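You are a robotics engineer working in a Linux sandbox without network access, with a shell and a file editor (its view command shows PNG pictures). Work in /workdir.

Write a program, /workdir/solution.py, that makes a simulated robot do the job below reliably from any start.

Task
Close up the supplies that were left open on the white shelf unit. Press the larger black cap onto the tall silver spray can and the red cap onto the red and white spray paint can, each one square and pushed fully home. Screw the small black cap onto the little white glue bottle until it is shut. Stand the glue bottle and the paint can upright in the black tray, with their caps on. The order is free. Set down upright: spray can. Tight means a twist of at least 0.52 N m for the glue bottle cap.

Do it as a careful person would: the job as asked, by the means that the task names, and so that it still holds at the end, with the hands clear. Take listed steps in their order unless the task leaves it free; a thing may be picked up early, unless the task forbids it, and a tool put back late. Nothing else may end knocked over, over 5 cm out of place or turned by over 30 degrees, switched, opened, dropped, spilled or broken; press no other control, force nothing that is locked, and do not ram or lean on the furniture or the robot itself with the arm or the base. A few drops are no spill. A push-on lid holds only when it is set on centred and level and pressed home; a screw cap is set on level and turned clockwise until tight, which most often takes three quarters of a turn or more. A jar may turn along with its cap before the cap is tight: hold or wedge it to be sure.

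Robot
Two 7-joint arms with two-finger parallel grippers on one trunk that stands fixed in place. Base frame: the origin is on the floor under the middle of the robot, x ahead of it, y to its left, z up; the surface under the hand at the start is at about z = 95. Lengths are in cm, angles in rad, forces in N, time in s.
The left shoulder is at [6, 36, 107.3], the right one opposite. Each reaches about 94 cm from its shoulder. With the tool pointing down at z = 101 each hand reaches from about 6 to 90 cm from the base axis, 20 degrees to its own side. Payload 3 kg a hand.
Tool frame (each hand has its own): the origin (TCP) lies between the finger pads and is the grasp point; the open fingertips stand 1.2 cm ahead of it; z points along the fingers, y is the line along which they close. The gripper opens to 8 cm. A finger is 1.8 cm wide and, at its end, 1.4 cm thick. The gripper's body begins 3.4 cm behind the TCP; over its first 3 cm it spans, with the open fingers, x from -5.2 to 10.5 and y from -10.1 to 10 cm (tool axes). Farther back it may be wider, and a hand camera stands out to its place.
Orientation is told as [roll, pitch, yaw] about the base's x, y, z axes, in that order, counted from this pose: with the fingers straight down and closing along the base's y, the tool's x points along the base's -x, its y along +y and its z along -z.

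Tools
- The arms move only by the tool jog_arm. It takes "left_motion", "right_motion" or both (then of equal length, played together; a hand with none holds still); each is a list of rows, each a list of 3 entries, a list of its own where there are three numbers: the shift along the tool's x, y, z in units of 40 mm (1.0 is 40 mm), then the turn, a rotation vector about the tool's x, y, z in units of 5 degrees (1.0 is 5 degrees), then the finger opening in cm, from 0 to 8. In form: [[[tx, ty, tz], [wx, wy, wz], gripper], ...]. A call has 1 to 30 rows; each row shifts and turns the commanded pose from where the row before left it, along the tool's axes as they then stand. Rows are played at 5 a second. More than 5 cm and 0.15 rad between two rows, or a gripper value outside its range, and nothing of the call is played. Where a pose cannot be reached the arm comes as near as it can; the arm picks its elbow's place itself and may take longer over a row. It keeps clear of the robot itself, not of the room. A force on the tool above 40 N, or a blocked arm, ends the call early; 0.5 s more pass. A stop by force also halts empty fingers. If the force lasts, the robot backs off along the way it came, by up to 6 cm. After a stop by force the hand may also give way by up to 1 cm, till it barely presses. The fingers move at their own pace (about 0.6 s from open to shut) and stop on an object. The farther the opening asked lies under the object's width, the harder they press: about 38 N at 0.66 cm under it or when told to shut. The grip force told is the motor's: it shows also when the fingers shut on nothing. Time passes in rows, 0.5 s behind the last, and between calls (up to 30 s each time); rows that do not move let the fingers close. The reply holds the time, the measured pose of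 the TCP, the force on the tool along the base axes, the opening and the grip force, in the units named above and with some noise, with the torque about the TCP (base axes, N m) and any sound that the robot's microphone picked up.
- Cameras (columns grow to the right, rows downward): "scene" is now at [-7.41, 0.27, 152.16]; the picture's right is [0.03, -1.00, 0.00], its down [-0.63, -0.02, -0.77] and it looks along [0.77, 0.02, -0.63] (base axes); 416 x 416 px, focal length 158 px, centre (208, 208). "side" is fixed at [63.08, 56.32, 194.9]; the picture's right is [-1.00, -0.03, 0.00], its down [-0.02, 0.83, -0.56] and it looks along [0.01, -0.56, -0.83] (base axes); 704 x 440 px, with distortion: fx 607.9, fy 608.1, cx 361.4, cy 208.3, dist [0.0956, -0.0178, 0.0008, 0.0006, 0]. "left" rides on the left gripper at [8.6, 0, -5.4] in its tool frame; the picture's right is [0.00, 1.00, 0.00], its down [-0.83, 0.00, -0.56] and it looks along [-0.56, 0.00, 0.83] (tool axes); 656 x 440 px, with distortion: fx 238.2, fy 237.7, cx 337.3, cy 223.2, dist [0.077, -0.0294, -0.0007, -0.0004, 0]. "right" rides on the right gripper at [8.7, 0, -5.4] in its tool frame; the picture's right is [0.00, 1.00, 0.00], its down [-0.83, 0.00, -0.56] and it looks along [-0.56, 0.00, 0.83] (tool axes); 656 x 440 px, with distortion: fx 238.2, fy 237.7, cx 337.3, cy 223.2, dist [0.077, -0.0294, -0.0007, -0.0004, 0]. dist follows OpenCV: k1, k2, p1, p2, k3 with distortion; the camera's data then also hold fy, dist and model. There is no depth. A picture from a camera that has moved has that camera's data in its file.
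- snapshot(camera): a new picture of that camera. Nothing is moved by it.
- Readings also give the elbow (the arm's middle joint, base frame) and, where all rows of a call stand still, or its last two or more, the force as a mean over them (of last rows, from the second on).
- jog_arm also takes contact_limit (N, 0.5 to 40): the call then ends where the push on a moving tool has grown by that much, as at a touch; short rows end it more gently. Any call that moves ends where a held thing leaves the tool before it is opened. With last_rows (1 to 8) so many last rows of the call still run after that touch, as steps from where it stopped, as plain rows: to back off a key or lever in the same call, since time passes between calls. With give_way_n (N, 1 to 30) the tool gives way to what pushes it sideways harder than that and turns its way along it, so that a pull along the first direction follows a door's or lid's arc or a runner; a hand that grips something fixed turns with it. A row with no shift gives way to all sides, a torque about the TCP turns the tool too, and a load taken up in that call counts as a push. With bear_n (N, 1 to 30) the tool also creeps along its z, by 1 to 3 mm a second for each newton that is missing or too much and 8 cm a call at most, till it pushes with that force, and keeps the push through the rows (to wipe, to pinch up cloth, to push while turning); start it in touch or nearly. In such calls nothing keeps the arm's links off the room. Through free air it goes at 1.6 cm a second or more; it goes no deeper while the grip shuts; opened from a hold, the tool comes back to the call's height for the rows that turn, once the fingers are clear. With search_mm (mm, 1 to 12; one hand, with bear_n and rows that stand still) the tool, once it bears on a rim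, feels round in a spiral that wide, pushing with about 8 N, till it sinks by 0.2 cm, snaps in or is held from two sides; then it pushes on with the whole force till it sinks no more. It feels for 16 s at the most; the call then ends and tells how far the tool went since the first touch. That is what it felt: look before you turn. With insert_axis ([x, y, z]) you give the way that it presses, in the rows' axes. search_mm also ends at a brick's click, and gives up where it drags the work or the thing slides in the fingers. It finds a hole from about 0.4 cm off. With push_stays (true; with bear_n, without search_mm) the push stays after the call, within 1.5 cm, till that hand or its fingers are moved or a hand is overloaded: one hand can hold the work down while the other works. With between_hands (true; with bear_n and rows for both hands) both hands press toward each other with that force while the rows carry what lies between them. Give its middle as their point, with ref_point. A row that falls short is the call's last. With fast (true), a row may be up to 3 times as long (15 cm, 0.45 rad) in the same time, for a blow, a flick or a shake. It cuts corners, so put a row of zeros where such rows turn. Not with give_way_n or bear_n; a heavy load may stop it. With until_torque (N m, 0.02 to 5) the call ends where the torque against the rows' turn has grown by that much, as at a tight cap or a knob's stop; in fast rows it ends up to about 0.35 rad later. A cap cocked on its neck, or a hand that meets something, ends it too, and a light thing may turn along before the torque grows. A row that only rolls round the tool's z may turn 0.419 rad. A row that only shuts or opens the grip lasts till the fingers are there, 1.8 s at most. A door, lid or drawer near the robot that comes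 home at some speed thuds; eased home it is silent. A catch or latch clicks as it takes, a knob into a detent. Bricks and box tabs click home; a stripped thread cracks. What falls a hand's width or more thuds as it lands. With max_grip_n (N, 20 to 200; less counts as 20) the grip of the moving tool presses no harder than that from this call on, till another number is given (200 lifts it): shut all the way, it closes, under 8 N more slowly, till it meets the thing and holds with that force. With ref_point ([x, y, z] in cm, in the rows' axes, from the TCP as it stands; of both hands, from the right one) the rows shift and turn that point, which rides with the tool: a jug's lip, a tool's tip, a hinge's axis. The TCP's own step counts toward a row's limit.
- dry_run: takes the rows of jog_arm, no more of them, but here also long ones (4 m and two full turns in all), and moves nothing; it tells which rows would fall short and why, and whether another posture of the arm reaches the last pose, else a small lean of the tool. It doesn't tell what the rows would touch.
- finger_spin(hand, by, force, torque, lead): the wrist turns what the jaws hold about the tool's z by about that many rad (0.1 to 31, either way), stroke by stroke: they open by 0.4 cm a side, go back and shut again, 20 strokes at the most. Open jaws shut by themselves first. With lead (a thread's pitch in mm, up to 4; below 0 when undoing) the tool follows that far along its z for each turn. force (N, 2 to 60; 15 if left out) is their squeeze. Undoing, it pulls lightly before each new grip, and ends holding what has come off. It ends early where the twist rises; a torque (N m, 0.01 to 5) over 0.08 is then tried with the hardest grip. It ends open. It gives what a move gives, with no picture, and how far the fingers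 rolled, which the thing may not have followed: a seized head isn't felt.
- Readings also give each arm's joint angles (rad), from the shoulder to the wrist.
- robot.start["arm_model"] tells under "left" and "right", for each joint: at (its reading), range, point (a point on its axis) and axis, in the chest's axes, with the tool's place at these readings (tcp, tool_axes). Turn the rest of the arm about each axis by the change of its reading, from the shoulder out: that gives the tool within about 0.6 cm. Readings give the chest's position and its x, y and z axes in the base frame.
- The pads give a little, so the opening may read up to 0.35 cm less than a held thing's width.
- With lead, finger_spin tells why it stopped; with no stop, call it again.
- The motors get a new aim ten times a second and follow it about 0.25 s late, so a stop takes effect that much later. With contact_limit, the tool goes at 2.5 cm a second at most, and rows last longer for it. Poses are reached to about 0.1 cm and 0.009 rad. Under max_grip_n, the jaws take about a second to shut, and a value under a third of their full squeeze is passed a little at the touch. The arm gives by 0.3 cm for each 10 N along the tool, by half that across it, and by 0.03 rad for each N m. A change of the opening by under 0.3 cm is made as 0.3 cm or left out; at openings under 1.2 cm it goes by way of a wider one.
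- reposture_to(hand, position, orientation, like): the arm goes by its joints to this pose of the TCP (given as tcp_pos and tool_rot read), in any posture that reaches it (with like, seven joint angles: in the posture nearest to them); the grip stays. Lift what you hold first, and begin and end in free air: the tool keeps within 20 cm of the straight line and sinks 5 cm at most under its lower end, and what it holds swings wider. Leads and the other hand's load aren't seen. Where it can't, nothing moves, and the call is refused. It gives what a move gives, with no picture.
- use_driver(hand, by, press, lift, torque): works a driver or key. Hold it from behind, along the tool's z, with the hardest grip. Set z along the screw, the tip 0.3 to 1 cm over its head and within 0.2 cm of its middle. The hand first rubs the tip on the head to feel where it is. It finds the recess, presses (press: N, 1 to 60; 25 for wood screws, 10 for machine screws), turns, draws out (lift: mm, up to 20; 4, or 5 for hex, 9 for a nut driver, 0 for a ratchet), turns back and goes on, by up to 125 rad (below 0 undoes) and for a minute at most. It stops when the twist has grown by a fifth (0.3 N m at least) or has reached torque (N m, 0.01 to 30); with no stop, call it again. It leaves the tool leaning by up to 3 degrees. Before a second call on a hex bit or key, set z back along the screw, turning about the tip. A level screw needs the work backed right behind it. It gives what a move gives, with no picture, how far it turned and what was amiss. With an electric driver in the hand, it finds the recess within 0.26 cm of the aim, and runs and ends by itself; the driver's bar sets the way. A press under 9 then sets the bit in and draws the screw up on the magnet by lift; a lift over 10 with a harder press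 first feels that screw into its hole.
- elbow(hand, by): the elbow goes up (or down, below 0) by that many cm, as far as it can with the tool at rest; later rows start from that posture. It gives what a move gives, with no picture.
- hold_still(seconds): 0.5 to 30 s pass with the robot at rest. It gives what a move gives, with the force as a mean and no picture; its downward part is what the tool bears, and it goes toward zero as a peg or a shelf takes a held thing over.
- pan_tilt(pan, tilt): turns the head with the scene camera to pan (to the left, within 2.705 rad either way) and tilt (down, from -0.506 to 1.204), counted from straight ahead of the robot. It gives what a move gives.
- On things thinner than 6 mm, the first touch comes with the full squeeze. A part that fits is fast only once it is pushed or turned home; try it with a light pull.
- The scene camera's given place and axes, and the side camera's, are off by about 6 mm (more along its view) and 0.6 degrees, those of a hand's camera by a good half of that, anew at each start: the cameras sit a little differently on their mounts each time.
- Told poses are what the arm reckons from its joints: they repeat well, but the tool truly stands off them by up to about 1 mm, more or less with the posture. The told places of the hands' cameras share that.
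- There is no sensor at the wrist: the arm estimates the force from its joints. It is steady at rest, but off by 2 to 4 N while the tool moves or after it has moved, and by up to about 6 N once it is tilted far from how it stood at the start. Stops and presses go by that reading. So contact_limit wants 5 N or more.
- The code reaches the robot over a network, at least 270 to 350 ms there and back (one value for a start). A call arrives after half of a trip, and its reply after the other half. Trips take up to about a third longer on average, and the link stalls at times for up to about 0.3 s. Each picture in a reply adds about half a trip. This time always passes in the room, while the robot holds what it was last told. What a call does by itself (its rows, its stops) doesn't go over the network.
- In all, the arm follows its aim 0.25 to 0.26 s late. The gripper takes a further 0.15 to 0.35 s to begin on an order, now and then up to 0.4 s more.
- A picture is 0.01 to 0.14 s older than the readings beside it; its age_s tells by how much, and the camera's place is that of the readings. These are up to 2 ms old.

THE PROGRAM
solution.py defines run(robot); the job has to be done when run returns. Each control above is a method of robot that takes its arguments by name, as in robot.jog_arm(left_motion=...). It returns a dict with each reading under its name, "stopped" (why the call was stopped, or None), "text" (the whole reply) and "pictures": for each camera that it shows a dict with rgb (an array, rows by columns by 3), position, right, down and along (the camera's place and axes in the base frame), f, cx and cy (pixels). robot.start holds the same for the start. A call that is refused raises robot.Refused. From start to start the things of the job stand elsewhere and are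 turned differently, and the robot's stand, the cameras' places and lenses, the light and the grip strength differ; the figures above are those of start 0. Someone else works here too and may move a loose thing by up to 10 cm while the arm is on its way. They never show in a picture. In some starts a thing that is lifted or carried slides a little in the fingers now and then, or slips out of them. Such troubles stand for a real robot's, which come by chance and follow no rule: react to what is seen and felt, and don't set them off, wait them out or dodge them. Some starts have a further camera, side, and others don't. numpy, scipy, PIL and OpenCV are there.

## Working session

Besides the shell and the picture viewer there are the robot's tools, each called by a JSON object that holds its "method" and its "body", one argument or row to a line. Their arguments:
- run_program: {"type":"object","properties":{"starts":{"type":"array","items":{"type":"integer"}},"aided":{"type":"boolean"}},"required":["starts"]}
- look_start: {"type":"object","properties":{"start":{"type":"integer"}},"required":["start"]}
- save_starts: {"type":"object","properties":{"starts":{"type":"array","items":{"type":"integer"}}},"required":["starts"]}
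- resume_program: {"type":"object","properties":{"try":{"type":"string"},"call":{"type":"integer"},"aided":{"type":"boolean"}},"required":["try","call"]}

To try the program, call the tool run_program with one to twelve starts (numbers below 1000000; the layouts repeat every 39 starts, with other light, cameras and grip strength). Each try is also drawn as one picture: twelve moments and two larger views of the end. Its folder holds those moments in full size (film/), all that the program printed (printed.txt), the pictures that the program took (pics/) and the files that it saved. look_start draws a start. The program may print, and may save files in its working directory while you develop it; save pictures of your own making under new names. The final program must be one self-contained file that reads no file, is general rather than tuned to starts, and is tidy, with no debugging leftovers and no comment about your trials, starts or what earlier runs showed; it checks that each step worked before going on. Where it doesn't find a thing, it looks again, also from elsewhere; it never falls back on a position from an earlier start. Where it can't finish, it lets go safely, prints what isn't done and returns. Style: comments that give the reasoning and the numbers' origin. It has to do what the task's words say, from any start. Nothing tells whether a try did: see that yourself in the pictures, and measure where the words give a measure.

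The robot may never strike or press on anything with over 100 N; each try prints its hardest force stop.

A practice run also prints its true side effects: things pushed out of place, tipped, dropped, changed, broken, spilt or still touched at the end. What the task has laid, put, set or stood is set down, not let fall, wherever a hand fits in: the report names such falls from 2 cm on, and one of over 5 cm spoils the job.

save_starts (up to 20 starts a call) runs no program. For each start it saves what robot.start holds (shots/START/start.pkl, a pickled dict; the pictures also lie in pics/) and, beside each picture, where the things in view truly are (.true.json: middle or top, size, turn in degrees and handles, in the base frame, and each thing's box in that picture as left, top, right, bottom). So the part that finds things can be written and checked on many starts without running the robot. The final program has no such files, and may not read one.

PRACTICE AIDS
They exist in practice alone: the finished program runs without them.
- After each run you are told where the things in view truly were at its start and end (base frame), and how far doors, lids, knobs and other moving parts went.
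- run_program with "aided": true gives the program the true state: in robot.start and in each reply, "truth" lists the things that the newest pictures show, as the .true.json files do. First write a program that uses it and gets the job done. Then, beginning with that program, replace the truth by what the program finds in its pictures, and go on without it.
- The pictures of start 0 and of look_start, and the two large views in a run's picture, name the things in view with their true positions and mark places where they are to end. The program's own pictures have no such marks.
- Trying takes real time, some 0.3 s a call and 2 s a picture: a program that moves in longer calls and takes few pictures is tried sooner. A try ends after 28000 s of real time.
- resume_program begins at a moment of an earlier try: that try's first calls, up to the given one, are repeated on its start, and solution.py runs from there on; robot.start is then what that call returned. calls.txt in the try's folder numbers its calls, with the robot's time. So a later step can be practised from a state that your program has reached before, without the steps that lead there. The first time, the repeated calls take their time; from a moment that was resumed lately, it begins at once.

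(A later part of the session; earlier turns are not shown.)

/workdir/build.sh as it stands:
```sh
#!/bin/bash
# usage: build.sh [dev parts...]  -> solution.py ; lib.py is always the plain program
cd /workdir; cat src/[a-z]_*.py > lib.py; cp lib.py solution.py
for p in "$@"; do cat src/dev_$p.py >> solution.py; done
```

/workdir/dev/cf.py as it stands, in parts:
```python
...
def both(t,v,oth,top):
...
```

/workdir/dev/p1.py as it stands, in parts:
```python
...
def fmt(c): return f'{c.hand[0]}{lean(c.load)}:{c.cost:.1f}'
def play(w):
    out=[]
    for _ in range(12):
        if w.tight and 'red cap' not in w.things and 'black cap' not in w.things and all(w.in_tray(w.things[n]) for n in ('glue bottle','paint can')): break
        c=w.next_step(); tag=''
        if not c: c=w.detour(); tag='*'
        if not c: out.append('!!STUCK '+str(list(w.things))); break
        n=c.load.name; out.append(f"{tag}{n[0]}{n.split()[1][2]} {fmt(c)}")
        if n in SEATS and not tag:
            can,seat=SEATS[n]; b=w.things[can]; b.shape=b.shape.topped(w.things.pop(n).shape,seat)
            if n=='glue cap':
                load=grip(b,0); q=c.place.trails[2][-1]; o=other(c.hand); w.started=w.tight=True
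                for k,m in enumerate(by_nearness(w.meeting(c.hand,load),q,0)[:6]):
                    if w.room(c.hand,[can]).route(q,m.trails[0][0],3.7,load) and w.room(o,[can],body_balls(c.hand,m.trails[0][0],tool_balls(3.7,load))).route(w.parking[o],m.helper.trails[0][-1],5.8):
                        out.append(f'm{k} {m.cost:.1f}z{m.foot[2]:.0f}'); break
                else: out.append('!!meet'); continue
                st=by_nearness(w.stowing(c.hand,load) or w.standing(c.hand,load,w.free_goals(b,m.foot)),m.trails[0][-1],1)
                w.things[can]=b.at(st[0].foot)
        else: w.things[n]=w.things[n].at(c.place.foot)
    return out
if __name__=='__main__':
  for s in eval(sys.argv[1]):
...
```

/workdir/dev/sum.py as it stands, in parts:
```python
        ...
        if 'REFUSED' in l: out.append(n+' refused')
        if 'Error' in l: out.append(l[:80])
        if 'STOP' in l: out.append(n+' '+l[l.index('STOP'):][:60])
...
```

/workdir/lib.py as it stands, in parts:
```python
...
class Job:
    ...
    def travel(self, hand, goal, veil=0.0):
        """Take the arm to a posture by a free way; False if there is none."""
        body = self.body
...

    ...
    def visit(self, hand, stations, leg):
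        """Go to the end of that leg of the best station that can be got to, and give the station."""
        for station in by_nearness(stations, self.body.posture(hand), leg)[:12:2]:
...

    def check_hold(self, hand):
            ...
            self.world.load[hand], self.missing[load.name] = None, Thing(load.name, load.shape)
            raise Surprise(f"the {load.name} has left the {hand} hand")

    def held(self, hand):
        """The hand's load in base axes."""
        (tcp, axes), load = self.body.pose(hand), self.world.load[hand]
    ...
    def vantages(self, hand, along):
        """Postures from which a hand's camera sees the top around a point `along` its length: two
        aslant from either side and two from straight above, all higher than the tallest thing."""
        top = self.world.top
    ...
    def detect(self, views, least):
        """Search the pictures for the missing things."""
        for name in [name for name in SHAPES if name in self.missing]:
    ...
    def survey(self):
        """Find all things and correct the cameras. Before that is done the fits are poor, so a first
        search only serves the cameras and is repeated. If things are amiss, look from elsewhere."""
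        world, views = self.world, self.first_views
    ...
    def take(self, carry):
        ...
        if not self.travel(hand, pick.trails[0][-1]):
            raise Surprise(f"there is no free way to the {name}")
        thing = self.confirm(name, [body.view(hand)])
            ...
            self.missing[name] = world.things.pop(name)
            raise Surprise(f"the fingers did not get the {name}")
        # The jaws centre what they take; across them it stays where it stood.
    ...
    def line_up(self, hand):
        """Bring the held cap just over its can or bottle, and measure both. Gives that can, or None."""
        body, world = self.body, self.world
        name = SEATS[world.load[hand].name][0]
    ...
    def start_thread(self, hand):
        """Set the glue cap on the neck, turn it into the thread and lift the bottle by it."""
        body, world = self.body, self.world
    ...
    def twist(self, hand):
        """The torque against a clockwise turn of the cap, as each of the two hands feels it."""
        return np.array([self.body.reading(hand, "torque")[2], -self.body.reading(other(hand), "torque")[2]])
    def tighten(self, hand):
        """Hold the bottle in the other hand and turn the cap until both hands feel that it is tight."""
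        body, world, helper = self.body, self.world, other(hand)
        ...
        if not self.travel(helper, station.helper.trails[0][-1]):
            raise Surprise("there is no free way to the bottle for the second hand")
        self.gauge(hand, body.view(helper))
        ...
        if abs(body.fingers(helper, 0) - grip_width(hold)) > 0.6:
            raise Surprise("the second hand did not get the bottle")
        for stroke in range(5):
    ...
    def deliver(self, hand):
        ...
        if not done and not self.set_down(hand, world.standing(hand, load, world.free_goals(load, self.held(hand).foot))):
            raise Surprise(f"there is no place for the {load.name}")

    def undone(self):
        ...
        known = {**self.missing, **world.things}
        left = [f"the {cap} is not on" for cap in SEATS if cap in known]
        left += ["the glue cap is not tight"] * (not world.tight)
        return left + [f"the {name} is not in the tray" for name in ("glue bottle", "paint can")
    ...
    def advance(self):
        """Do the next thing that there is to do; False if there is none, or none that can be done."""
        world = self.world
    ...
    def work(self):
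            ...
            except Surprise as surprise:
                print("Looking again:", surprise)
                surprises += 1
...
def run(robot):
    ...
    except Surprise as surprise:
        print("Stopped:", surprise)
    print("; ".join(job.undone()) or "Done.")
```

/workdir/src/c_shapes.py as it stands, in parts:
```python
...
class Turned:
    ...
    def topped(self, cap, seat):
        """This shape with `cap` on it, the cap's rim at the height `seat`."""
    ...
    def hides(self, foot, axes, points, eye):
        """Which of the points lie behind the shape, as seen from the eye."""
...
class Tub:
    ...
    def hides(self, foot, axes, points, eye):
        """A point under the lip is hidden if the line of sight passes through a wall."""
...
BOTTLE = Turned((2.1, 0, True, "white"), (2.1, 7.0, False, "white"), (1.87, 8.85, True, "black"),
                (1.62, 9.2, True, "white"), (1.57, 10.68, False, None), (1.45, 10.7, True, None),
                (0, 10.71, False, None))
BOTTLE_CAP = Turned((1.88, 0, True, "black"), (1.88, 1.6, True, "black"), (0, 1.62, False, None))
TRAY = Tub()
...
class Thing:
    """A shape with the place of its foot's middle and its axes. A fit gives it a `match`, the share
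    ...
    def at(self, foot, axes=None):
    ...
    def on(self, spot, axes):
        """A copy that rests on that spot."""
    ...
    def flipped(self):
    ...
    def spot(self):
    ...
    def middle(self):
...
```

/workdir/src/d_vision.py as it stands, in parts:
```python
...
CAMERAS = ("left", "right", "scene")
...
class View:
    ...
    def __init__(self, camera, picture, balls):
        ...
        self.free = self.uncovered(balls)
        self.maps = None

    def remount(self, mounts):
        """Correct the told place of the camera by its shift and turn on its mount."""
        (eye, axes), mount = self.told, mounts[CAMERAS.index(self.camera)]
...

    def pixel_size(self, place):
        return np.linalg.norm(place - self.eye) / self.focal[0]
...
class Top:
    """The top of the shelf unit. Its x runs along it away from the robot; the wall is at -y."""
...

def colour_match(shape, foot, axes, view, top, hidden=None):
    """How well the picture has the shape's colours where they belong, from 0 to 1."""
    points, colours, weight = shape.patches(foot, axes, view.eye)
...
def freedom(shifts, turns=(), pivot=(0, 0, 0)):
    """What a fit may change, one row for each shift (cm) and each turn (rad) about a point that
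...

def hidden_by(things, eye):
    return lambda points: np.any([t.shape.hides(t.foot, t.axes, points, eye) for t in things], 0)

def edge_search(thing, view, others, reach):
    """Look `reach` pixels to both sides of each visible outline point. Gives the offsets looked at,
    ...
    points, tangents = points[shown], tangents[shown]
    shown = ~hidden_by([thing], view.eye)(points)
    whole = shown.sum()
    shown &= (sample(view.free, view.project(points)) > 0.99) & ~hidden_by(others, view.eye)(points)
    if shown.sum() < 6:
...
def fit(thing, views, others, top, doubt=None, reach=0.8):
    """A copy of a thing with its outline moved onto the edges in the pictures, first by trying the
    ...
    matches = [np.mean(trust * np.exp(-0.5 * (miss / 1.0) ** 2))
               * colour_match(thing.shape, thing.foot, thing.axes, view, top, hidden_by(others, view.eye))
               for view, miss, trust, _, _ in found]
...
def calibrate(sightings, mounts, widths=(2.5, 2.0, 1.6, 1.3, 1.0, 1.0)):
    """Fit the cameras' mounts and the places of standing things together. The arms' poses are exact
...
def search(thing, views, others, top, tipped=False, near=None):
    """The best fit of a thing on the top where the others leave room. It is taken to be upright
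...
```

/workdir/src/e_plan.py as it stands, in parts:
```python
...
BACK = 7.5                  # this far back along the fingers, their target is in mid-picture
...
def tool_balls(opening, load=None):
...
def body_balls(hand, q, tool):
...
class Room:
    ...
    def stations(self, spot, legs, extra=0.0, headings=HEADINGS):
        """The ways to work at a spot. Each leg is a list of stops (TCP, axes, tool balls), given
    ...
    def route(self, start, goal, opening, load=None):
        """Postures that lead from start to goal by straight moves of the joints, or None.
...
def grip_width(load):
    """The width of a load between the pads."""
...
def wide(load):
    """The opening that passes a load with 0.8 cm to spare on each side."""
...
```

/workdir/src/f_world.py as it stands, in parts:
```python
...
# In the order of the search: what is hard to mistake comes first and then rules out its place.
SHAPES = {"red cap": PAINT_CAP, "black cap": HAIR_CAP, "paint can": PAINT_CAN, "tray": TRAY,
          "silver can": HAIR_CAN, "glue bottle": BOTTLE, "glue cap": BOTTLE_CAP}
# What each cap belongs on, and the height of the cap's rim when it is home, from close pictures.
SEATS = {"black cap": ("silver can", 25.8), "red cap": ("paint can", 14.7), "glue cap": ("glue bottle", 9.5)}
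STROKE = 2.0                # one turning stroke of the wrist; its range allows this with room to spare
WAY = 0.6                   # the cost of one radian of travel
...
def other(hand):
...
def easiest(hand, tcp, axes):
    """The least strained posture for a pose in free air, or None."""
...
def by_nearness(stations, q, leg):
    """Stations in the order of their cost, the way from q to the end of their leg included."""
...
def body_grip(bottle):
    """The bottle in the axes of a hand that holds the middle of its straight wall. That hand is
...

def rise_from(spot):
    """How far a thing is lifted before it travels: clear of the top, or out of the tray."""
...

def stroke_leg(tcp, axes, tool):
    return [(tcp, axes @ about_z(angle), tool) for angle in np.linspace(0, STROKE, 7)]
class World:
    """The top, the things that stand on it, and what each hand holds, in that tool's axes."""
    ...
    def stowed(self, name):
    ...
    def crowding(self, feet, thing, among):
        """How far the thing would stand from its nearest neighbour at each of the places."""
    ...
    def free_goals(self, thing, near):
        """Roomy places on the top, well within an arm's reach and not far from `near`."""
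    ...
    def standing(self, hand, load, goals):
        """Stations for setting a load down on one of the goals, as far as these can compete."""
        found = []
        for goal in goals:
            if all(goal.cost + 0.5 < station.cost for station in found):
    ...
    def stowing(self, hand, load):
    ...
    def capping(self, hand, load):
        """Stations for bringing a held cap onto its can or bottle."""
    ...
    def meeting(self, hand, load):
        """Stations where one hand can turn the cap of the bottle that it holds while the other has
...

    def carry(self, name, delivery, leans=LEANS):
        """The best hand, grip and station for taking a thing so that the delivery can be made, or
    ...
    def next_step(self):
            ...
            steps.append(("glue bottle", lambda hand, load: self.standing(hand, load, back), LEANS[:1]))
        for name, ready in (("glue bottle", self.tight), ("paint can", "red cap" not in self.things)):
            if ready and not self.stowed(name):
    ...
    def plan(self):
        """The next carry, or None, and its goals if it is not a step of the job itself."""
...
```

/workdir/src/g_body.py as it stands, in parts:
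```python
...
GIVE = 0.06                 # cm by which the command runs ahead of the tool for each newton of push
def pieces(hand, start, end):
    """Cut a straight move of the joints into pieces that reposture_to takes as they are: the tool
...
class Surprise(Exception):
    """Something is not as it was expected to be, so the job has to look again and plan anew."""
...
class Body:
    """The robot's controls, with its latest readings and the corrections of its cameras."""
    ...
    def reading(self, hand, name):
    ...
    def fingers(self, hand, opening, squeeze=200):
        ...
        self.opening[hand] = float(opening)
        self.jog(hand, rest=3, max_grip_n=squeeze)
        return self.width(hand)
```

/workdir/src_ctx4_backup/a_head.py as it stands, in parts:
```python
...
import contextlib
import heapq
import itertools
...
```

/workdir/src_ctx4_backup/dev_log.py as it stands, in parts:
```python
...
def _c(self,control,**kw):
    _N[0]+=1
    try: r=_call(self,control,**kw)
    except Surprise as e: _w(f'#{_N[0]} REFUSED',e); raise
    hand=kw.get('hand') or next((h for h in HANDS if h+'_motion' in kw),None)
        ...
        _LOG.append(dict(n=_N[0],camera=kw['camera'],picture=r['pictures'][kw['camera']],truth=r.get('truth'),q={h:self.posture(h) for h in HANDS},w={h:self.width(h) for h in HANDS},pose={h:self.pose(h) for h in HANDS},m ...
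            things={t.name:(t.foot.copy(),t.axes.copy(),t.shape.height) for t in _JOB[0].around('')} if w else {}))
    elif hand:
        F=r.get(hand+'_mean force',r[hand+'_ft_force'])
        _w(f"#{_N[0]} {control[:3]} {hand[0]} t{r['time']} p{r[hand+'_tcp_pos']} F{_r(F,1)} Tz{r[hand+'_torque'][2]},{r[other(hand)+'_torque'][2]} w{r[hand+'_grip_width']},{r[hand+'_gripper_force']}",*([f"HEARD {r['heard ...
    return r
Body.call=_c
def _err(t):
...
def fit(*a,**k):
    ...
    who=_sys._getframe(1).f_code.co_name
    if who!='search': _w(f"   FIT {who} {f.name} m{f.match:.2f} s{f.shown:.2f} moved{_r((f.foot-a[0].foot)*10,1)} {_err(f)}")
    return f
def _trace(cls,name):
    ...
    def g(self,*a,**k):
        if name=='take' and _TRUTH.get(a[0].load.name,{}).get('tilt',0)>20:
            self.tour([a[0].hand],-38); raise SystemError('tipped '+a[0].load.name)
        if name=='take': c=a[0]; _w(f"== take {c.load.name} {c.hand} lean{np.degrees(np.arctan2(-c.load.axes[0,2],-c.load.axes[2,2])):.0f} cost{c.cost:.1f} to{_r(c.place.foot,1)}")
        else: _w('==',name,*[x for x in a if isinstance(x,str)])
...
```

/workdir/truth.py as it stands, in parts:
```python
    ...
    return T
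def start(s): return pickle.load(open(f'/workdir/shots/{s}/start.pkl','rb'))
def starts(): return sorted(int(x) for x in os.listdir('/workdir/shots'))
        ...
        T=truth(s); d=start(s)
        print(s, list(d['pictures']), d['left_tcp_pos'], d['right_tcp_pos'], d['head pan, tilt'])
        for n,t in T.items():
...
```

```bash
cd /workdir && cat > src/h_job.py <<'E'
# ---------------------------------------------------------------------------------------------
# The job
# ---------------------------------------------------------------------------------------------

SEEN = 0.2                  # a thing that is there matches by 0.3 to 0.9, bare ground by under 0.15
VEIL = 30.0                 # the silver can with its cap, which is the tallest thing of the job
# The glue cap has 0.1 cm of play on the neck. Where it meets the rim instead, these places are tried.
DABS = [about_z(2 * np.pi * k / count) @ [radius, 0, 0] for radius, count in ((0, 1), (0.13, 6), (0.26, 12))
        for k in range(count)]
TIGHT = 0.68                # N m: the task's 0.52 and twice the noise of a torque reading
PATIENCE = 40               # steps before the job is given up; without mishaps it takes 9 to 13


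class Job:
    def __init__(self, robot):
        self.body = Body(robot)
        self.first_views = [self.body.view(camera, robot.start) for camera in CAMERAS]
        self.world = World(Top(self.first_views))
        self.missing = {}           # things that have to be searched for
        self.fallen = set()         # names of things that may be any way up
        self.errand = None          # the goals of a load that is only being moved aside or righted

    # ----- getting about -----

    def travel(self, hand, goal, veil=0.0):
        """Take the arm to a posture by a free way; False if there is none."""
        body, world, peer = self.body, self.world, other(hand)
        if abs(body.posture(hand) - goal).max() < 0.03:
            return True
        balls = body_balls(peer, body.posture(peer), tool_balls(body.width(peer), world.load[peer]))
        path = world.room(hand, balls=balls, veil=veil).route(body.posture(hand), goal, body.width(hand), world.load[hand])
        arrived = bool(path) and all(body.swing(hand, q) for start, end in zip(path, path[1:])
                                     for q in pieces(hand, start, end))
        if not arrived:
            world.shunned[hand].append(goal)
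        self.check_holds()
        return arrived

    def park(self, hand, veil=0.0):
        return not self.world.load[hand] and self.travel(hand, self.world.parking[hand], veil)

    def rise(self, hand, height):
        """Go straight up by that much, if there is room."""
        tcp, axes = self.body.pose(hand)
        q, reached = follow(hand, self.body.posture(hand), tcp + height * UP, axes)
        return reached and slack(q) > 0.1 and self.travel(hand, q)

    def visit(self, hand, stations, leg):
        """Go to the end of that leg of the best station that can be got to, and give the station."""
        for station in by_nearness(stations, self.body.posture(hand), leg)[:12]:
            if self.travel(hand, station.trails[leg][-1]):
                return station

    @contextlib.contextmanager
    def excursion(self, hand):
        """For work in touch with things: if it goes wrong, the hand first goes back where it came from."""
        start = self.body.pose(hand)
        try:
            yield
        except Surprise:
            if not self.world.load[hand] and not self.body.opening[hand]:
                self.body.fingers(hand, 8.0)
            self.body.glide(hand, *start)
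            raise

    def check_holds(self):
        """A thin cap gives by up to 1 cm in the grip; fingers that are nearer still hold nothing."""
        for hand, load in self.world.load.items():
            if load and self.body.width(hand) < grip_width(load) - 1.5:
                self.world.load[hand], self.missing[load.name] = None, load
                self.fallen.add(load.name)
                raise Surprise(f"the {load.name} has left the {hand} hand")

    def held(self, hand):
        """The hand's load in base axes."""
        (tcp, axes), load = self.body.pose(hand), self.world.load[hand]
        return load.at(tcp + axes @ load.foot, axes @ load.axes)

    def pose_for(self, hand, load, foot, axis=UP):
        """The pose nearest to the present one at which a load has that foot and that axis."""
        axes = self.body.pose(hand)[1]
        axes = turned(np.cross(axes @ load.axes[:, 2], axis)) @ axes
        return foot - axes @ load.foot, axes

    # ----- seeing -----

    def view(self, camera):
        view = self.body.view(camera)
        view.carried = [self.held(hand) for hand in HANDS if self.world.load[hand]]
        return view

    def around(self, name):
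        return [thing for thing in self.world.things.values() if thing.name != name]

    def vantages(self, hand, along):
        """Postures from which a hand's camera sees the top around a point `along` its length: two
        aslant from either side and two from straight above, all higher than the tallest thing."""
        top, load = self.world.top, self.world.load[hand]
        way = (top.middle + along * top.axes[:, 0] - SHOULDER[hand]) * [1, 1, 0]
        heading, distance = np.arctan2(way[1], way[0]), np.clip(np.linalg.norm(way) - 12, 45, 60)
        for ahead, aside, turn, lean in ((-4, -12, 50, 0), (8, 8, 180, -35), (-10, -8, 180, -35), (-4, 12, -50, 0)):
            tcp = SHOULDER[hand] * [1, 1, 0] + about_z(heading) @ [distance + ahead, aside, TOP + VEIL + 9]
            axes = tool_axes(heading + np.radians(turn), np.radians(lean))
            if load:
                tcp, axes = tcp + load.shape.height * UP, about_z(heading + np.radians(turn)) @ load.axes.T
            q = easiest(hand, tcp, axes)
            if q is not None:
                yield q

    def tour(self, along):
        """Pictures from the vantages of both hands, or of the one that is not free to get out of the way."""
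        views = []
        for hand in [hand for hand in HANDS if self.world.load[hand]] or HANDS:
            self.park(other(hand), VEIL)
            views += [self.view(hand) for q in self.vantages(hand, along) if self.travel(hand, q, VEIL)]
            self.park(hand, VEIL)
        return views + [self.view("scene")]

    def detect(self, views, least, tipped=False):
        """Search the pictures for the missing things."""
        for name in [name for name in SHAPES if name in self.missing]:
            found = search(self.missing[name], views, self.around(name), self.world.top, tipped and name != "tray")
            if found.match > least:
                self.world.things[name] = found
                del self.missing[name]

    def survey(self):
        """Find all things and correct the cameras. Before that is done the fits are poor, so a first
        search only serves the cameras and is repeated. If things are amiss, look from elsewhere."""
        world, views = self.world, self.first_views
        for along in (-38, -52, -15):
            views = views + self.tour(along)
            for least in (0.08, 0.25):
                world.things, self.missing = {}, {name: Thing(name, shape) for name, shape in SHAPES.items()}
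                self.detect(views, least)
                round_things = [thing for thing in world.things.values() if thing.shape is not TRAY]
                self.body.mounts = calibrate([(view, thing, self.around(thing.name)) for view in views
                                              for thing in round_things], self.body.mounts)
            if not self.missing:
                return

    def find_missing(self):
        """Look for things that have fallen or been moved, with the hands first lifted clear of them."""
        views = []
        for hand in HANDS:
            if self.body.pose(hand)[0][2] < TOP + VEIL:
                self.rise(hand, 10.0) or self.rise(hand, 5.0)
                views.append(self.view(hand))
        for along in (-38, -52, -15):
            if self.missing:
                views += self.tour(along)
                self.detect(views, 0.25, tipped=True)
        for name in self.fallen & SEATS.keys() & self.world.things.keys():
            self.world.things[name] = self.right_way_up(self.world.things[name], views)

    def right_way_up(self, thing, views):
        """A cap looks much the same either way up, so both are fitted. Gives the better."""
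        fits = [fit(guess, views, self.around(thing.name), self.world.top) for guess in (thing, thing.flipped())]
        return max(fits, key=lambda found: found.merit)

    def confirm(self, name, view):
        """Measure a resting thing anew in a close picture, and see that no other thing in it has been
        moved. One picture can mislead, so what seems to be gone is searched for in earnest."""
        world = self.world
        for thing in list(world.things.values()):
            others, wanted = self.around(thing.name), thing.name == name
            found = fit(thing, [view], others, world.top)
            if wanted or found.shown > 0.7 and found.match < SEEN:
                rival = search(thing, [view], others, world.top, near=thing.spot)
                moved = np.linalg.norm(rival.spot - found.spot) > 1.5 and rival.merit > max(1.3 * found.merit, 0.15)
                if moved or wanted and found.match < SEEN:
                    self.missing[thing.name] = world.things.pop(thing.name)
                    raise Surprise(f"the {thing.name} is not where it was")
            if wanted:
                world.things[name] = found
        if name in self.fallen and name in SEATS:
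            before, world.things[name] = world.things[name], self.right_way_up(world.things[name], [view])
            if before.axes[:, 2] @ world.things[name].axes[:, 2] < 0:
                raise Surprise(f"the {name} is the other way round")
        return world.things[name]

    def gauge(self, hand, view):
        """Fit the load in a picture. It may have slid along its axis, and sit off the jaws' middle."""
        load = self.held(hand)
        doubt = freedom([0.4 * load.axes[:, 2], 0.3 * self.body.pose(hand)[1][:, 1]])
        return fit(load, [view], self.around(load.name), self.world.top, doubt, 0.6)

    # ----- handling -----

    def take(self, carry):
        _, hand, load, pick, _ = carry
        body, world, name, before = self.body, self.world, load.name, pick.trails[0][-1]
        self.park(other(hand))
        body.fingers(hand, wide(load))
        if not (self.travel(hand, before) or self.park(hand) and self.travel(hand, before)):
            raise Surprise(f"there is no free way to the {name}")
        thing = self.confirm(name, self.view(hand))
        with self.excursion(hand):
            self.missing[name] = world.things.pop(name)     # until the fingers have it
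            body.glide(hand, *self.pose_for(hand, load, thing.foot, thing.axes[:, 2]), contact_limit=12)
            # The thin push-on caps get the gentlest squeeze that the gripper has.
            width = body.fingers(hand, 0, 20 if name in ("red cap", "black cap") else 200)
            if not -1.3 < width - grip_width(load) < 0.5:
                raise Surprise(f"the fingers did not get the {name}")
        # The jaws centre what they take; across them it stays where it was.
        tcp, axes = body.pose(hand)
        world.load[hand] = self.missing.pop(name).at((thing.foot - tcp) @ axes * [1, 0, 1], axes.T @ thing.axes)
        body.jog(hand, rise_from(thing.spot) * UP, pace=0.8)
        self.check_holds()

    def lower(self, hand, pose, past, enough):
        """Come down on a pose in steps of 0.25 cm, which add 4 N each once the load bears, until there
        is `enough(push)` or the hand is `past` the pose. Gives the push."""
        body, (tcp, axes) = self.body, pose
        # A load that has slid in the fingers arrives early.
        body.glide(hand, tcp + 1.4 * UP, axes, 0.05, contact_limit=12)
        # The force reading has an offset that depends on the way the arm last moved, so go down first.
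        body.jog(hand, -0.4 * UP, rest=3)
        idle, push = body.reading(hand, "mean force")[2], 0.0
        for _ in range(22):
            miss = tcp - body.pose(hand)[0]
            if enough(push) or miss[2] > past:
                break
            # With the cap on its can the jaws may take hold in earnest; gently they slip at 22 N.
            grip = {"max_grip_n": 200} if push > 12 else {}
            body.jog(hand, [*(miss[:2] * 0.6 * (push < 3)), -0.25], rest=2, **grip)
            push = body.reading(hand, "mean force")[2] - idle
        return push

    def let_go(self, hand, push, thing):
        """Take the push off, open, draw back along the fingers, and see that the thing is as it should be."""
        body, opening = self.body, wide(self.world.load[hand])
        if push > 4:
            body.jog(hand, GIVE * (push - 3) * UP)
        self.world.load[hand], self.world.things[thing.name] = None, thing
        body.fingers(hand, opening)
        body.jog(hand, -BACK * body.pose(hand)[1][:, 2])
        self.confirm(thing.name, self.view(hand))

    def set_down(self, hand, stations):
        """Rest the load on the spot of one of the stations; False if none can be got to."""
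        load = self.world.load[hand]
        station = self.visit(hand, stations, 1)
        if station is None:
            return False
        self.confirm("tray" if in_the_tray(station.spot) else None, self.view(hand))
        placed = load.on(station.spot, links(hand, station.trails[0][0])["axes"] @ load.axes)
        with self.excursion(hand):
            push = self.lower(hand, self.pose_for(hand, load, placed.foot, placed.axes[:, 2]), 1.0, lambda push: push > 5)
            if push < 5:
                raise Surprise(f"nothing took the weight of the {load.name}")
        self.let_go(hand, push, placed if placed.tilt else load.on(station.spot, np.eye(3)))
        return True

    def line_up(self, hand):
        """Bring the held cap just over its can or bottle, and measure both. Gives that can, or None
        if there is no way there or the cap does not sit right in the fingers."""
        body, world, cap = self.body, self.world, self.world.load[hand]
        if self.visit(hand, world.capping(hand, cap), 1) is None:
            return None
        can = self.confirm(SEATS[cap.name][0], self.view(hand))
        body.glide(hand, *self.pose_for(hand, cap, can.foot + (can.shape.height + 1.2) * UP))
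        found, (tcp, axes) = self.gauge(hand, self.view(hand)), body.pose(hand)
        cap.foot[1] = (found.foot - tcp) @ axes[:, 1]
        return can if found.match > SEEN else None

    def press_cap(self, hand):
        """Press the held cap home, which it answers with a snap; False if it does not."""
        body, cap, can = self.body, self.world.load[hand], self.line_up(hand)
        if can is None:
            return False
        seat, snaps, above = SEATS[cap.name][1], body.snaps, body.pose(hand)
        with self.excursion(hand):
            # More than 0.25 cm off centre the cap slips past its bead without resistance.
            for dab in DABS[:7]:
                # Push fits take up to 25 N, and the arm stops itself at 40 N.
                push = self.lower(hand, self.pose_for(hand, cap, can.foot + seat * UP + 1.7 * dab), 0.5,
                                  lambda push: push > (20 if body.snaps > snaps else 30))
                if body.snaps > snaps or push > 30:
                    break
        if body.snaps == snaps:
            body.glide(hand, *above)
            return False
        self.let_go(hand, push, Thing(can.name, can.shape.topped(cap.shape, seat), can.foot))
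        return True

    def find_neck(self, hand, tcp, axes):
        """Dab the glue cap about the pose in which it would bear on the rim, until it sinks over the
        neck. A cap that has slid meets the rim higher up, which the first dab tells."""
        body, level, hover = self.body, tcp[2], 1.0
        for dab in DABS:
            body.glide(hand, np.array([*(tcp + dab)[:2], level + hover]), axes, 0.05, pace=0.6)
            body.jog(hand, -(hover + 0.45) * UP, pace=0.25)
            height = body.pose(hand)[0][2]
            if height < level - 0.25:
                return True
            body.jog(hand, (hover + 0.4) * UP)
            level, hover = height if hover > 0.5 else level, 0.3
        return False

    def start_thread(self, hand):
        """Set the glue cap on the neck, turn it into the thread and lift the bottle by it."""
        body, world = self.body, self.world
        cap, bottle = world.load[hand], self.line_up(hand)
        if bottle is None:
            return False
        above = body.pose(hand)
        with self.excursion(hand):
            if not self.find_neck(hand, *self.pose_for(hand, cap, bottle.foot + BOTTLE.height * UP)):
                body.glide(hand, *above)
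                return False
            body.jog(hand, rest=3, bear_n=12)
            body.jog(hand, turn=STROKE * UP, rest=2, bear_n=12)
        (tcp, axes), shape = body.pose(hand), BOTTLE.topped(BOTTLE_CAP, SEATS[cap.name][1])
        world.load[hand], world.started = Thing(bottle.name, shape, (bottle.foot - tcp) @ axes, axes.T), True
        del world.things[bottle.name]
        body.jog(hand, 4.5 * UP, pace=0.6)
        self.check_holds()
        view = self.view(hand)
        if self.gauge(hand, view).merit < fit(bottle, [view], self.around(bottle.name), world.top).merit:
            world.load[hand], world.things[bottle.name], world.started = cap, bottle, False
            raise Surprise("the glue cap has not caught the thread")
        return True

    def twist(self, hand):
        """The torque against a clockwise turn of the cap, as each of the two hands feels it."""
        return np.array([self.body.reading(hand, "torque")[2], -self.body.reading(other(hand), "torque")[2]])

    def stroke(self, hand, wind_back):
        """One clockwise stroke on the cap of the bottle in the other hand; True if that made it tight."""
        body, idle, twists = self.body, [], []
        body.fingers(hand, wide(self.world.load[hand]))
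        try:
            body.jog(hand, turn=-(STROKE + 0.1) * wind_back * UP)
            # The torque readings have offsets too, so they are first taken while turning with open jaws.
            for _ in range(3):
                body.jog(hand, turn=0.033 * UP, rest=2)
                idle.append(self.twist(hand))
        finally:
            body.fingers(hand, 0)
        while len(twists) < STROKE / 0.1:
            self.check_holds()
            body.jog(hand, turn=0.1 * UP, rest=2)
            twists.append(self.twist(hand) - np.mean(idle, 0))
            if len(twists) > 1 and np.mean(twists[-2:], 0).min() > TIGHT:
                return True
        return False

    def tighten(self, hand):
        """Hold the bottle in the other hand and turn the cap until both hands feel that it is tight."""
        body, world, helper = self.body, self.world, other(hand)
        self.park(helper)
        station = self.visit(hand, world.meeting(hand, world.load[hand]), 0)
        if station is None:
            return False
        hold = body_grip(world.load[hand])
        body.fingers(helper, wide(hold))
        if not self.travel(helper, station.helper.trails[0][-1]):
            raise Surprise("there is no free way to the bottle for the second hand")
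        bottle = self.held(hand)
        with self.excursion(helper):
            body.glide(helper, *self.pose_for(helper, hold, bottle.foot + 3.5 * (bottle.axes[:, 2] - UP)), 0.05)
            if abs(body.fingers(helper, 0) - grip_width(hold)) > 0.6:
                raise Surprise("the second hand did not get the bottle")
            # The thread is about one turn long, and five strokes make one and a half.
            world.tight = any(self.stroke(hand, wind_back=count > 0) for count in range(5))
        body.fingers(helper, wide(hold))
        body.jog(helper, -BACK * body.pose(helper)[1][:, 2])
        self.park(helper)
        return True

    # ----- the whole -----

    def put_aside(self, hand):
        """Stand the load on a free place, or else rest it as it is; False if there is no way."""
        world, held = self.world, self.held(hand)
        goals = world.free_goals(held, held.spot)
        return any(self.set_down(hand, world.standing(hand, world.load[hand], [goal._replace(tilt=tilt) for goal in goals]))
                   for tilt in (0.0, np.pi / 2, np.pi))

    def deliver(self, hand):
        """Do with the hand's load what is to be done with it, or else put it down for a new grip."""
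        world, load = self.world, self.world.load[hand]
        if self.errand:
            done = self.set_down(hand, world.standing(hand, load, self.errand))
        elif load.name == "glue cap":
            done = self.start_thread(hand)
        elif load.name in SEATS:
            done = self.press_cap(hand)
        elif load.name == "glue bottle" and not world.tight:
            done = self.tighten(hand)
        else:
            done = self.set_down(hand, world.stowing(hand, load))
        if not done and not self.put_aside(hand):
            raise Surprise(f"there is no place for the {load.name}")

    def undone(self):
        world = self.world
        loose = [*self.missing, *world.things, *(load.name for load in world.load.values() if load)]
        return ([f"the {name} was not found" for name in self.missing]
                + [f"the {cap} is not on" for cap in SEATS if cap in loose]
                + ["the glue cap is not tight"] * (not world.tight)
                + [f"the {name} does not stand in the tray" for name in STOWED if not world.stowed(name)])

    def advance(self):
        """Do the next thing that there is to do; False if there is none, or none that can be done."""
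        self.check_holds()
        if self.missing:
            self.find_missing()
        if self.missing or not self.undone():
            return False
        for hand in HANDS:
            if self.world.load[hand]:
                self.deliver(hand)
                return True
        carry, self.errand = self.world.plan()
        if carry:
            self.take(carry)
        return bool(carry)

    def work(self):
        self.survey()
        for _ in range(PATIENCE):
            try:
                if not self.advance():
                    break
            except Surprise as surprise:
                print("Looking again:", surprise)
                # Fingers that have lost their load take a moment to shut, and the load to come to rest.
                self.body.call("hold_still", seconds=1.5)

    def withdraw(self):
        """Leave nothing in the hands, and take them out of the way."""
        for hand in HANDS:
            with contextlib.suppress(Surprise):
                if self.world.load[hand]:
                    self.put_aside(hand)
        for hand in HANDS:
            with contextlib.suppress(Surprise):
                self.park(hand, VEIL * bool(self.missing))


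def run(robot):
    job = Job(robot)
    try:
        job.work()
    except Surprise as surprise:
        print("Stopped:", surprise)
    job.withdraw()
    left = job.undone()
    print("Not done: " + "; ".join(left) if left else "Done.")
E
cat > dev/sub.py <<'E'
def sub(p,a,b,end=None):
    p='/workdir/'+p; s=open(p).read()
    if end is not None:
        i=s.index(a); j=s.index(end,i) if end else len(s); s=s[:i]+b+s[j:]
    else:
        assert a in s,(p,a); s=s.replace(a,b)
    open(p,'w').write(s)
E
python3 - <<'E'
import sys; sys.path.insert(0,'dev')
from sub import sub
p='src/h_job.py'
sub(p,'''                raise Surprise(f"the {name} is the other way round")
        return world.things[name]''','''                raise Surprise(f"the {name} is the other way round")
        return world.things.get(name)''')
sub(p,'placed = load.on(station.spot','goal = load.on(station.spot')
sub(p,'placed.foot, placed.axes','goal.foot, goal.axes')
sub(p,'placed if placed.tilt else','goal if goal.tilt else')
p='src/d_vision.py'
sub(p,'''        self.maps = None

''','''        self.maps = None
        self.carried = []           # what the hands held when the picture was taken

''')
sub(p,'''    def pixel_size(''','''    def hidden(self, points, thing, others):
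        """Which points of a thing lie behind one of the others, or behind a hand's load."""
        things = [*others, *(load for load in self.carried if load.name != thing.name)]
        return sum((t.shape.hides(t.foot, t.axes, points, self.eye) for t in things), np.zeros(len(points), bool))

    def pixel_size(''')
sub(p,'def hidden_by(','',end='def edge_search(')
sub(p,'shown = ~hidden_by([thing], view.eye)(points)','shown = ~thing.shape.hides(thing.foot, thing.axes, points, view.eye)')
sub(p,'~hidden_by(others, view.eye)(points)','~view.hidden(points, thing, others)')
sub(p,'''view, top, hidden_by(others, view.eye))''','''view, top,
                              functools.partial(view.hidden, thing=thing, others=others))''')
sub('src/a_head.py','import heapq','import functools\nimport heapq')
p='src/f_world.py'
sub(p,'def rise_from(','''def in_the_tray(spot):
    return spot[2] > TOP + TRAY.floor / 2


def rise_from(spot):
    """How far a thing is lifted before it travels: clear of the top, or out of the tray."""
    return TRAY.height + 1.5 if in_the_tray(spot) else 3.5


''',end='def stroke_leg(')
sub(p,'STROKE = 2.0','STOWED = ("glue bottle", "paint can")\nSTROKE = 2.0')
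sub(p,'''in (("glue bottle", self.tight), ("paint can", "red cap" not in self.things)):''','''in zip(STOWED, (self.tight, "red cap" not in self.things)):''')
sub(p,'        found = []\n        for k in np.argsort(cost)[:40]:','''        found, best = [], np.inf
        for k in np.argsort(cost)[:60]:
            room = self.room(hand, [load.name])
            for turn in room.stations(feet[k], [stroke_leg(tcp, axes, tool)], cost[k])[:9:4] if cost[k] + 0.5 < best else []:
                swept = body_balls(hand, np.array(turn.trails[0]), GRIPPER_BALLS).reshape(-1, 4)
                holds = self.room(helper, [load.name], swept).stations(feet[k], holding, turn.cost)
                beside = self.room(helper, [load.name], body_balls(hand, turn.trails[0][0], tool))
                for hold in by_nearness(holds, self.parking[helper], 0)[:1]:
                    if hold.cost < best + 1 and beside.route(self.parking[helper], hold.trails[0][-1], wide(load)):
                        found.append(turn._replace(cost=hold.cost, trails=[turn.trails[0][:1]], helper=hold))
                        best = min(best, hold.cost)
        return found

''',end='    def carry(')
p='src/dev_log.py'
sub(p,"things={t.name:(t.foot.copy(),t.axes.copy(),t.shape.height) for t in _JOB[0].around('')}","things={t.name:(t.foot.copy(),t.axes.copy(),t.shape.height) for t in _JOB[0].around('')+[_JOB[0].held(h) for h in HANDS if w.load[h]]}")
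sub(p,"        if name=='take' and _TRUTH","",end="        if name=='take': c=a[0]")
sub(p,'c.place.foot','c.place.spot')
sub(p,"    except Surprise as e: _w(f'#{_N[0]} REFUSED',e); raise","    except Refusal as e: _w(f'#{_N[0]} REFUSED',e); raise\n    except Surprise as e: r=self.readings; stop=e")
sub(p,"    _N[0]+=1\n","    _N[0]+=1; stop=None\n")
sub(p,"""if r['stopped'] else []),*ch)
    return r""","""if stop else []),*ch)
    if stop: raise stop
    return r""")
sub(p,"    if who!='search':","    if who!='search' and (who!='confirm' or _sys._getframe(1).f_locals['wanted'] or f.shown>.7 and f.match<.25):")
sub(p,"        return r\n    setattr","        if r is False: _w('!! SURPRISE false',name)\n        return r\n    setattr")
sub('dev/p1.py','def play(w):','''def play(w):
    out=[]
    for _ in range(12):
        if w.tight and 'red cap' not in w.things and 'black cap' not in w.things and all(w.stowed(n) for n in STOWED): break
        c,goals=w.plan(); tag='*' if goals else ''
        if not c: out.append('!!STUCK '+str(list(w.things))); break
        n=c.load.name; out.append(f"{tag}{n[0]}{n.split()[1][2]} {fmt(c)}")
        if n in SEATS and not tag:
            can,seat=SEATS[n]; b=w.things[can]; b.shape=b.shape.topped(w.things.pop(n).shape,seat)
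            if n=='glue cap':
                load=grip(b,0); q=c.place.trails[2][-1]; o=other(c.hand); w.started=w.tight=True
                for k,m in enumerate(by_nearness(w.meeting(c.hand,load),q,0)[:12]):
                    if w.room(c.hand,[can]).route(q,m.trails[0][0],3.7,load):
                        out.append(f'm{k} {m.cost:.1f}z{m.spot[2]:.0f}'); break
                else: out.append('!!meet'); continue
                st=by_nearness(w.stowing(c.hand,load) or w.standing(c.hand,load,w.free_goals(b,m.spot)),m.trails[0][-1],1)
                w.things[can]=b.at(st[0].spot)
        else: w.things[n]=w.things[n].at(c.place.spot)
    return out
''',end="if __name__")
E
./build.sh log; timeout 560 dev/par.sh dev/p1.py "[0,3,13,22,29,18,23,28,8,11]"
```

```text
0 rp r-15:1.6|bp l-15:1.7|gp l0:2.4|m0 3.2z104|gt l-70:11.4|pn l-60:7.0 67s
13 rp l0:1.3|bp l30:2.2|pn l-40:5.0|*gt r15:2.6|gp r0:1.0|m0 2.8z104|gt r-60:11.4 127s
29 rp r-60:5.9|bp r30:2.4|pn r-15:2.0|*gp r-40:5.0|gp r0:1.4|m0 4.7z104 36s
23 rp r0:1.3|gp r0:1.1|m0 4.9z104|gt r-50:9.5|pn r-60:9.1|bp r30:2.2 47s
8 rp l0:1.1|bp l30:2.4|gp r0:1.2|m0 4.9z119|gt r15:3.8|pn r-40:4.7 112s
3 rp l0:2.2|bp l-30:1.8|gp r0:3.3|m0 5.7z119|gt r15:3.9|pn l30:3.9 72s
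22 rp r0:1.1|bp l0:1.6|gp r0:1.2|m0 4.6z119|pn r-30:3.2 73s
18 rp r-15:1.8|bp r-30:1.8|pn r30:3.8|*gt r0:1.1|gp r0:1.2|m0 2.9z104|gt r30:9.7 66s
28 rp r0:1.2|bp l-15:1.4|pn r-50:5.7|*gt r15:1.5|gp r0:1.2|m0 2.6z104|gt r-50:10.1 73s
11 rp r-15:1.2|bp l-30:1.9|pn r-40:4.6|*gt l-15:2.1|gp l0:0.9|m0 2.3z104|gt r30:8.5 74s
```

```bash
cd /workdir && cat > dev/faults.py <<'E'
# usage: faults.py "{start:['invert:red cap',...]}"  -> writes src/dev_fault.py and builds log+fault
import sys,pickle,os
F={round(float(pickle.load(open(f'/workdir/shots/{s}/start.pkl','rb'))['left_tcp_pos'][0]),2):f for s,f in eval(sys.argv[1]).items()}
open('/workdir/src/dev_fault.py','w').write('''
# ---- development fault injection ----
_FAULTS='''+repr(F)+'''
_adv=Job.advance
def _forget(self,n):
    self.world.load={h:(None if l and l.name==n else l) for h,l in self.world.load.items()}
    if n in self.world.things: self.missing[n]=self.world.things.pop(n)
    self.fallen.add(n)
def _tumble(self,n,tilt,leans):
    w=self.world; t=w.things[n]
    goals=[g._replace(tilt=tilt) for g in w.free_goals(t,t.spot)]
    c=w.carry(n,lambda h,l:w.standing(h,l,goals),np.radians(leans))
    if not c: _w('FAULT impossible',n,tilt); return
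    self.errand=goals; self.take(c); self.deliver(c.hand); self.errand=None
def _advance(self):
    if not hasattr(self,'faults'): self.faults=list(_FAULTS.get(round(float(self.body.robot.start['left_tcp_pos'][0]),2),[])); self.rng=np.random.default_rng(int(self.body.robot.start['left_tcp_pos'][1]*100)%1000)
    w=self.world; b=self.body
    for f in list(self.faults):
        kind,n=f.split(':'); h=next((h for h in HANDS if w.load[h] and w.load[h].name==n),None)
        if kind in('lay','invert') and n in w.things and not any(w.load.values()) and not self.missing and not any(t.tilt for t in w.things.values()):
            self.faults.remove(f); _w('FAULT',f)
            with contextlib.suppress(Surprise): _tumble(self,n,np.pi/2,[30,-50,-60,40])
            if kind=='invert':
                if self.missing: self.fallen.add(n); self.find_missing()
                with contextlib.suppress(Surprise): _tumble(self,n,np.radians(168) if n=='glue cap' else np.pi,[125,120,130,215,210,220])
            _forget(self,n); _w('FAULT done'); break
        if kind in('drop','topple') and h and not self.errand and (n!='glue bottle' or w.started):
            self.faults.remove(f); _w('FAULT',f)
            b.jog(h,(4 if kind=='drop' else -1)*UP,turn=(0,self.rng.choice([-1,1])*(.15 if kind=='drop' else .4),0)); b.fingers(h,8.); self.missing[n]=w.load[h]; _forget(self,n); break
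        if kind=='move' and n in w.things and not self.missing and (any(l and (SEATS.get(l.name,[0])[0]==n or n=='tray' and l.name=='paint can') for l in w.load.values()) or n in SEATS):
            self.faults.remove(f); t=w.things[n]
            for _ in range(50):
                a=self.rng.uniform(0,6.3); g=t.at(t.foot+self.rng.uniform(2.5,9)*np.array([np.cos(a),np.sin(a),0]))
                if n=='tray' or w.crowding(g.foot[None],g,w.things.values())[0]>2: break
            w.things[n]=g; _w('FAULT',f,_r(g.foot-t.foot,1))
    return _adv(self)
Job.advance=_advance
''')
os.system('/workdir/build.sh log fault')
E
python3 dev/faults.py "{5:['invert:red cap','move:silver can'],7:['invert:black cap','move:paint can'],10:['invert:glue cap','move:tray'],12:['topple:paint can','move:glue bottle'],6:['topple:glue bottle','move:black cap'],3:['drop:glue cap','drop:red cap']}"
sed -i "s/        if 'Error' in l/        if 'FAULT' in l: out.append(l)\n        if 'Error' in l/" dev/sum.py
python3 -c "import solution"
```

```text
(no output)
```

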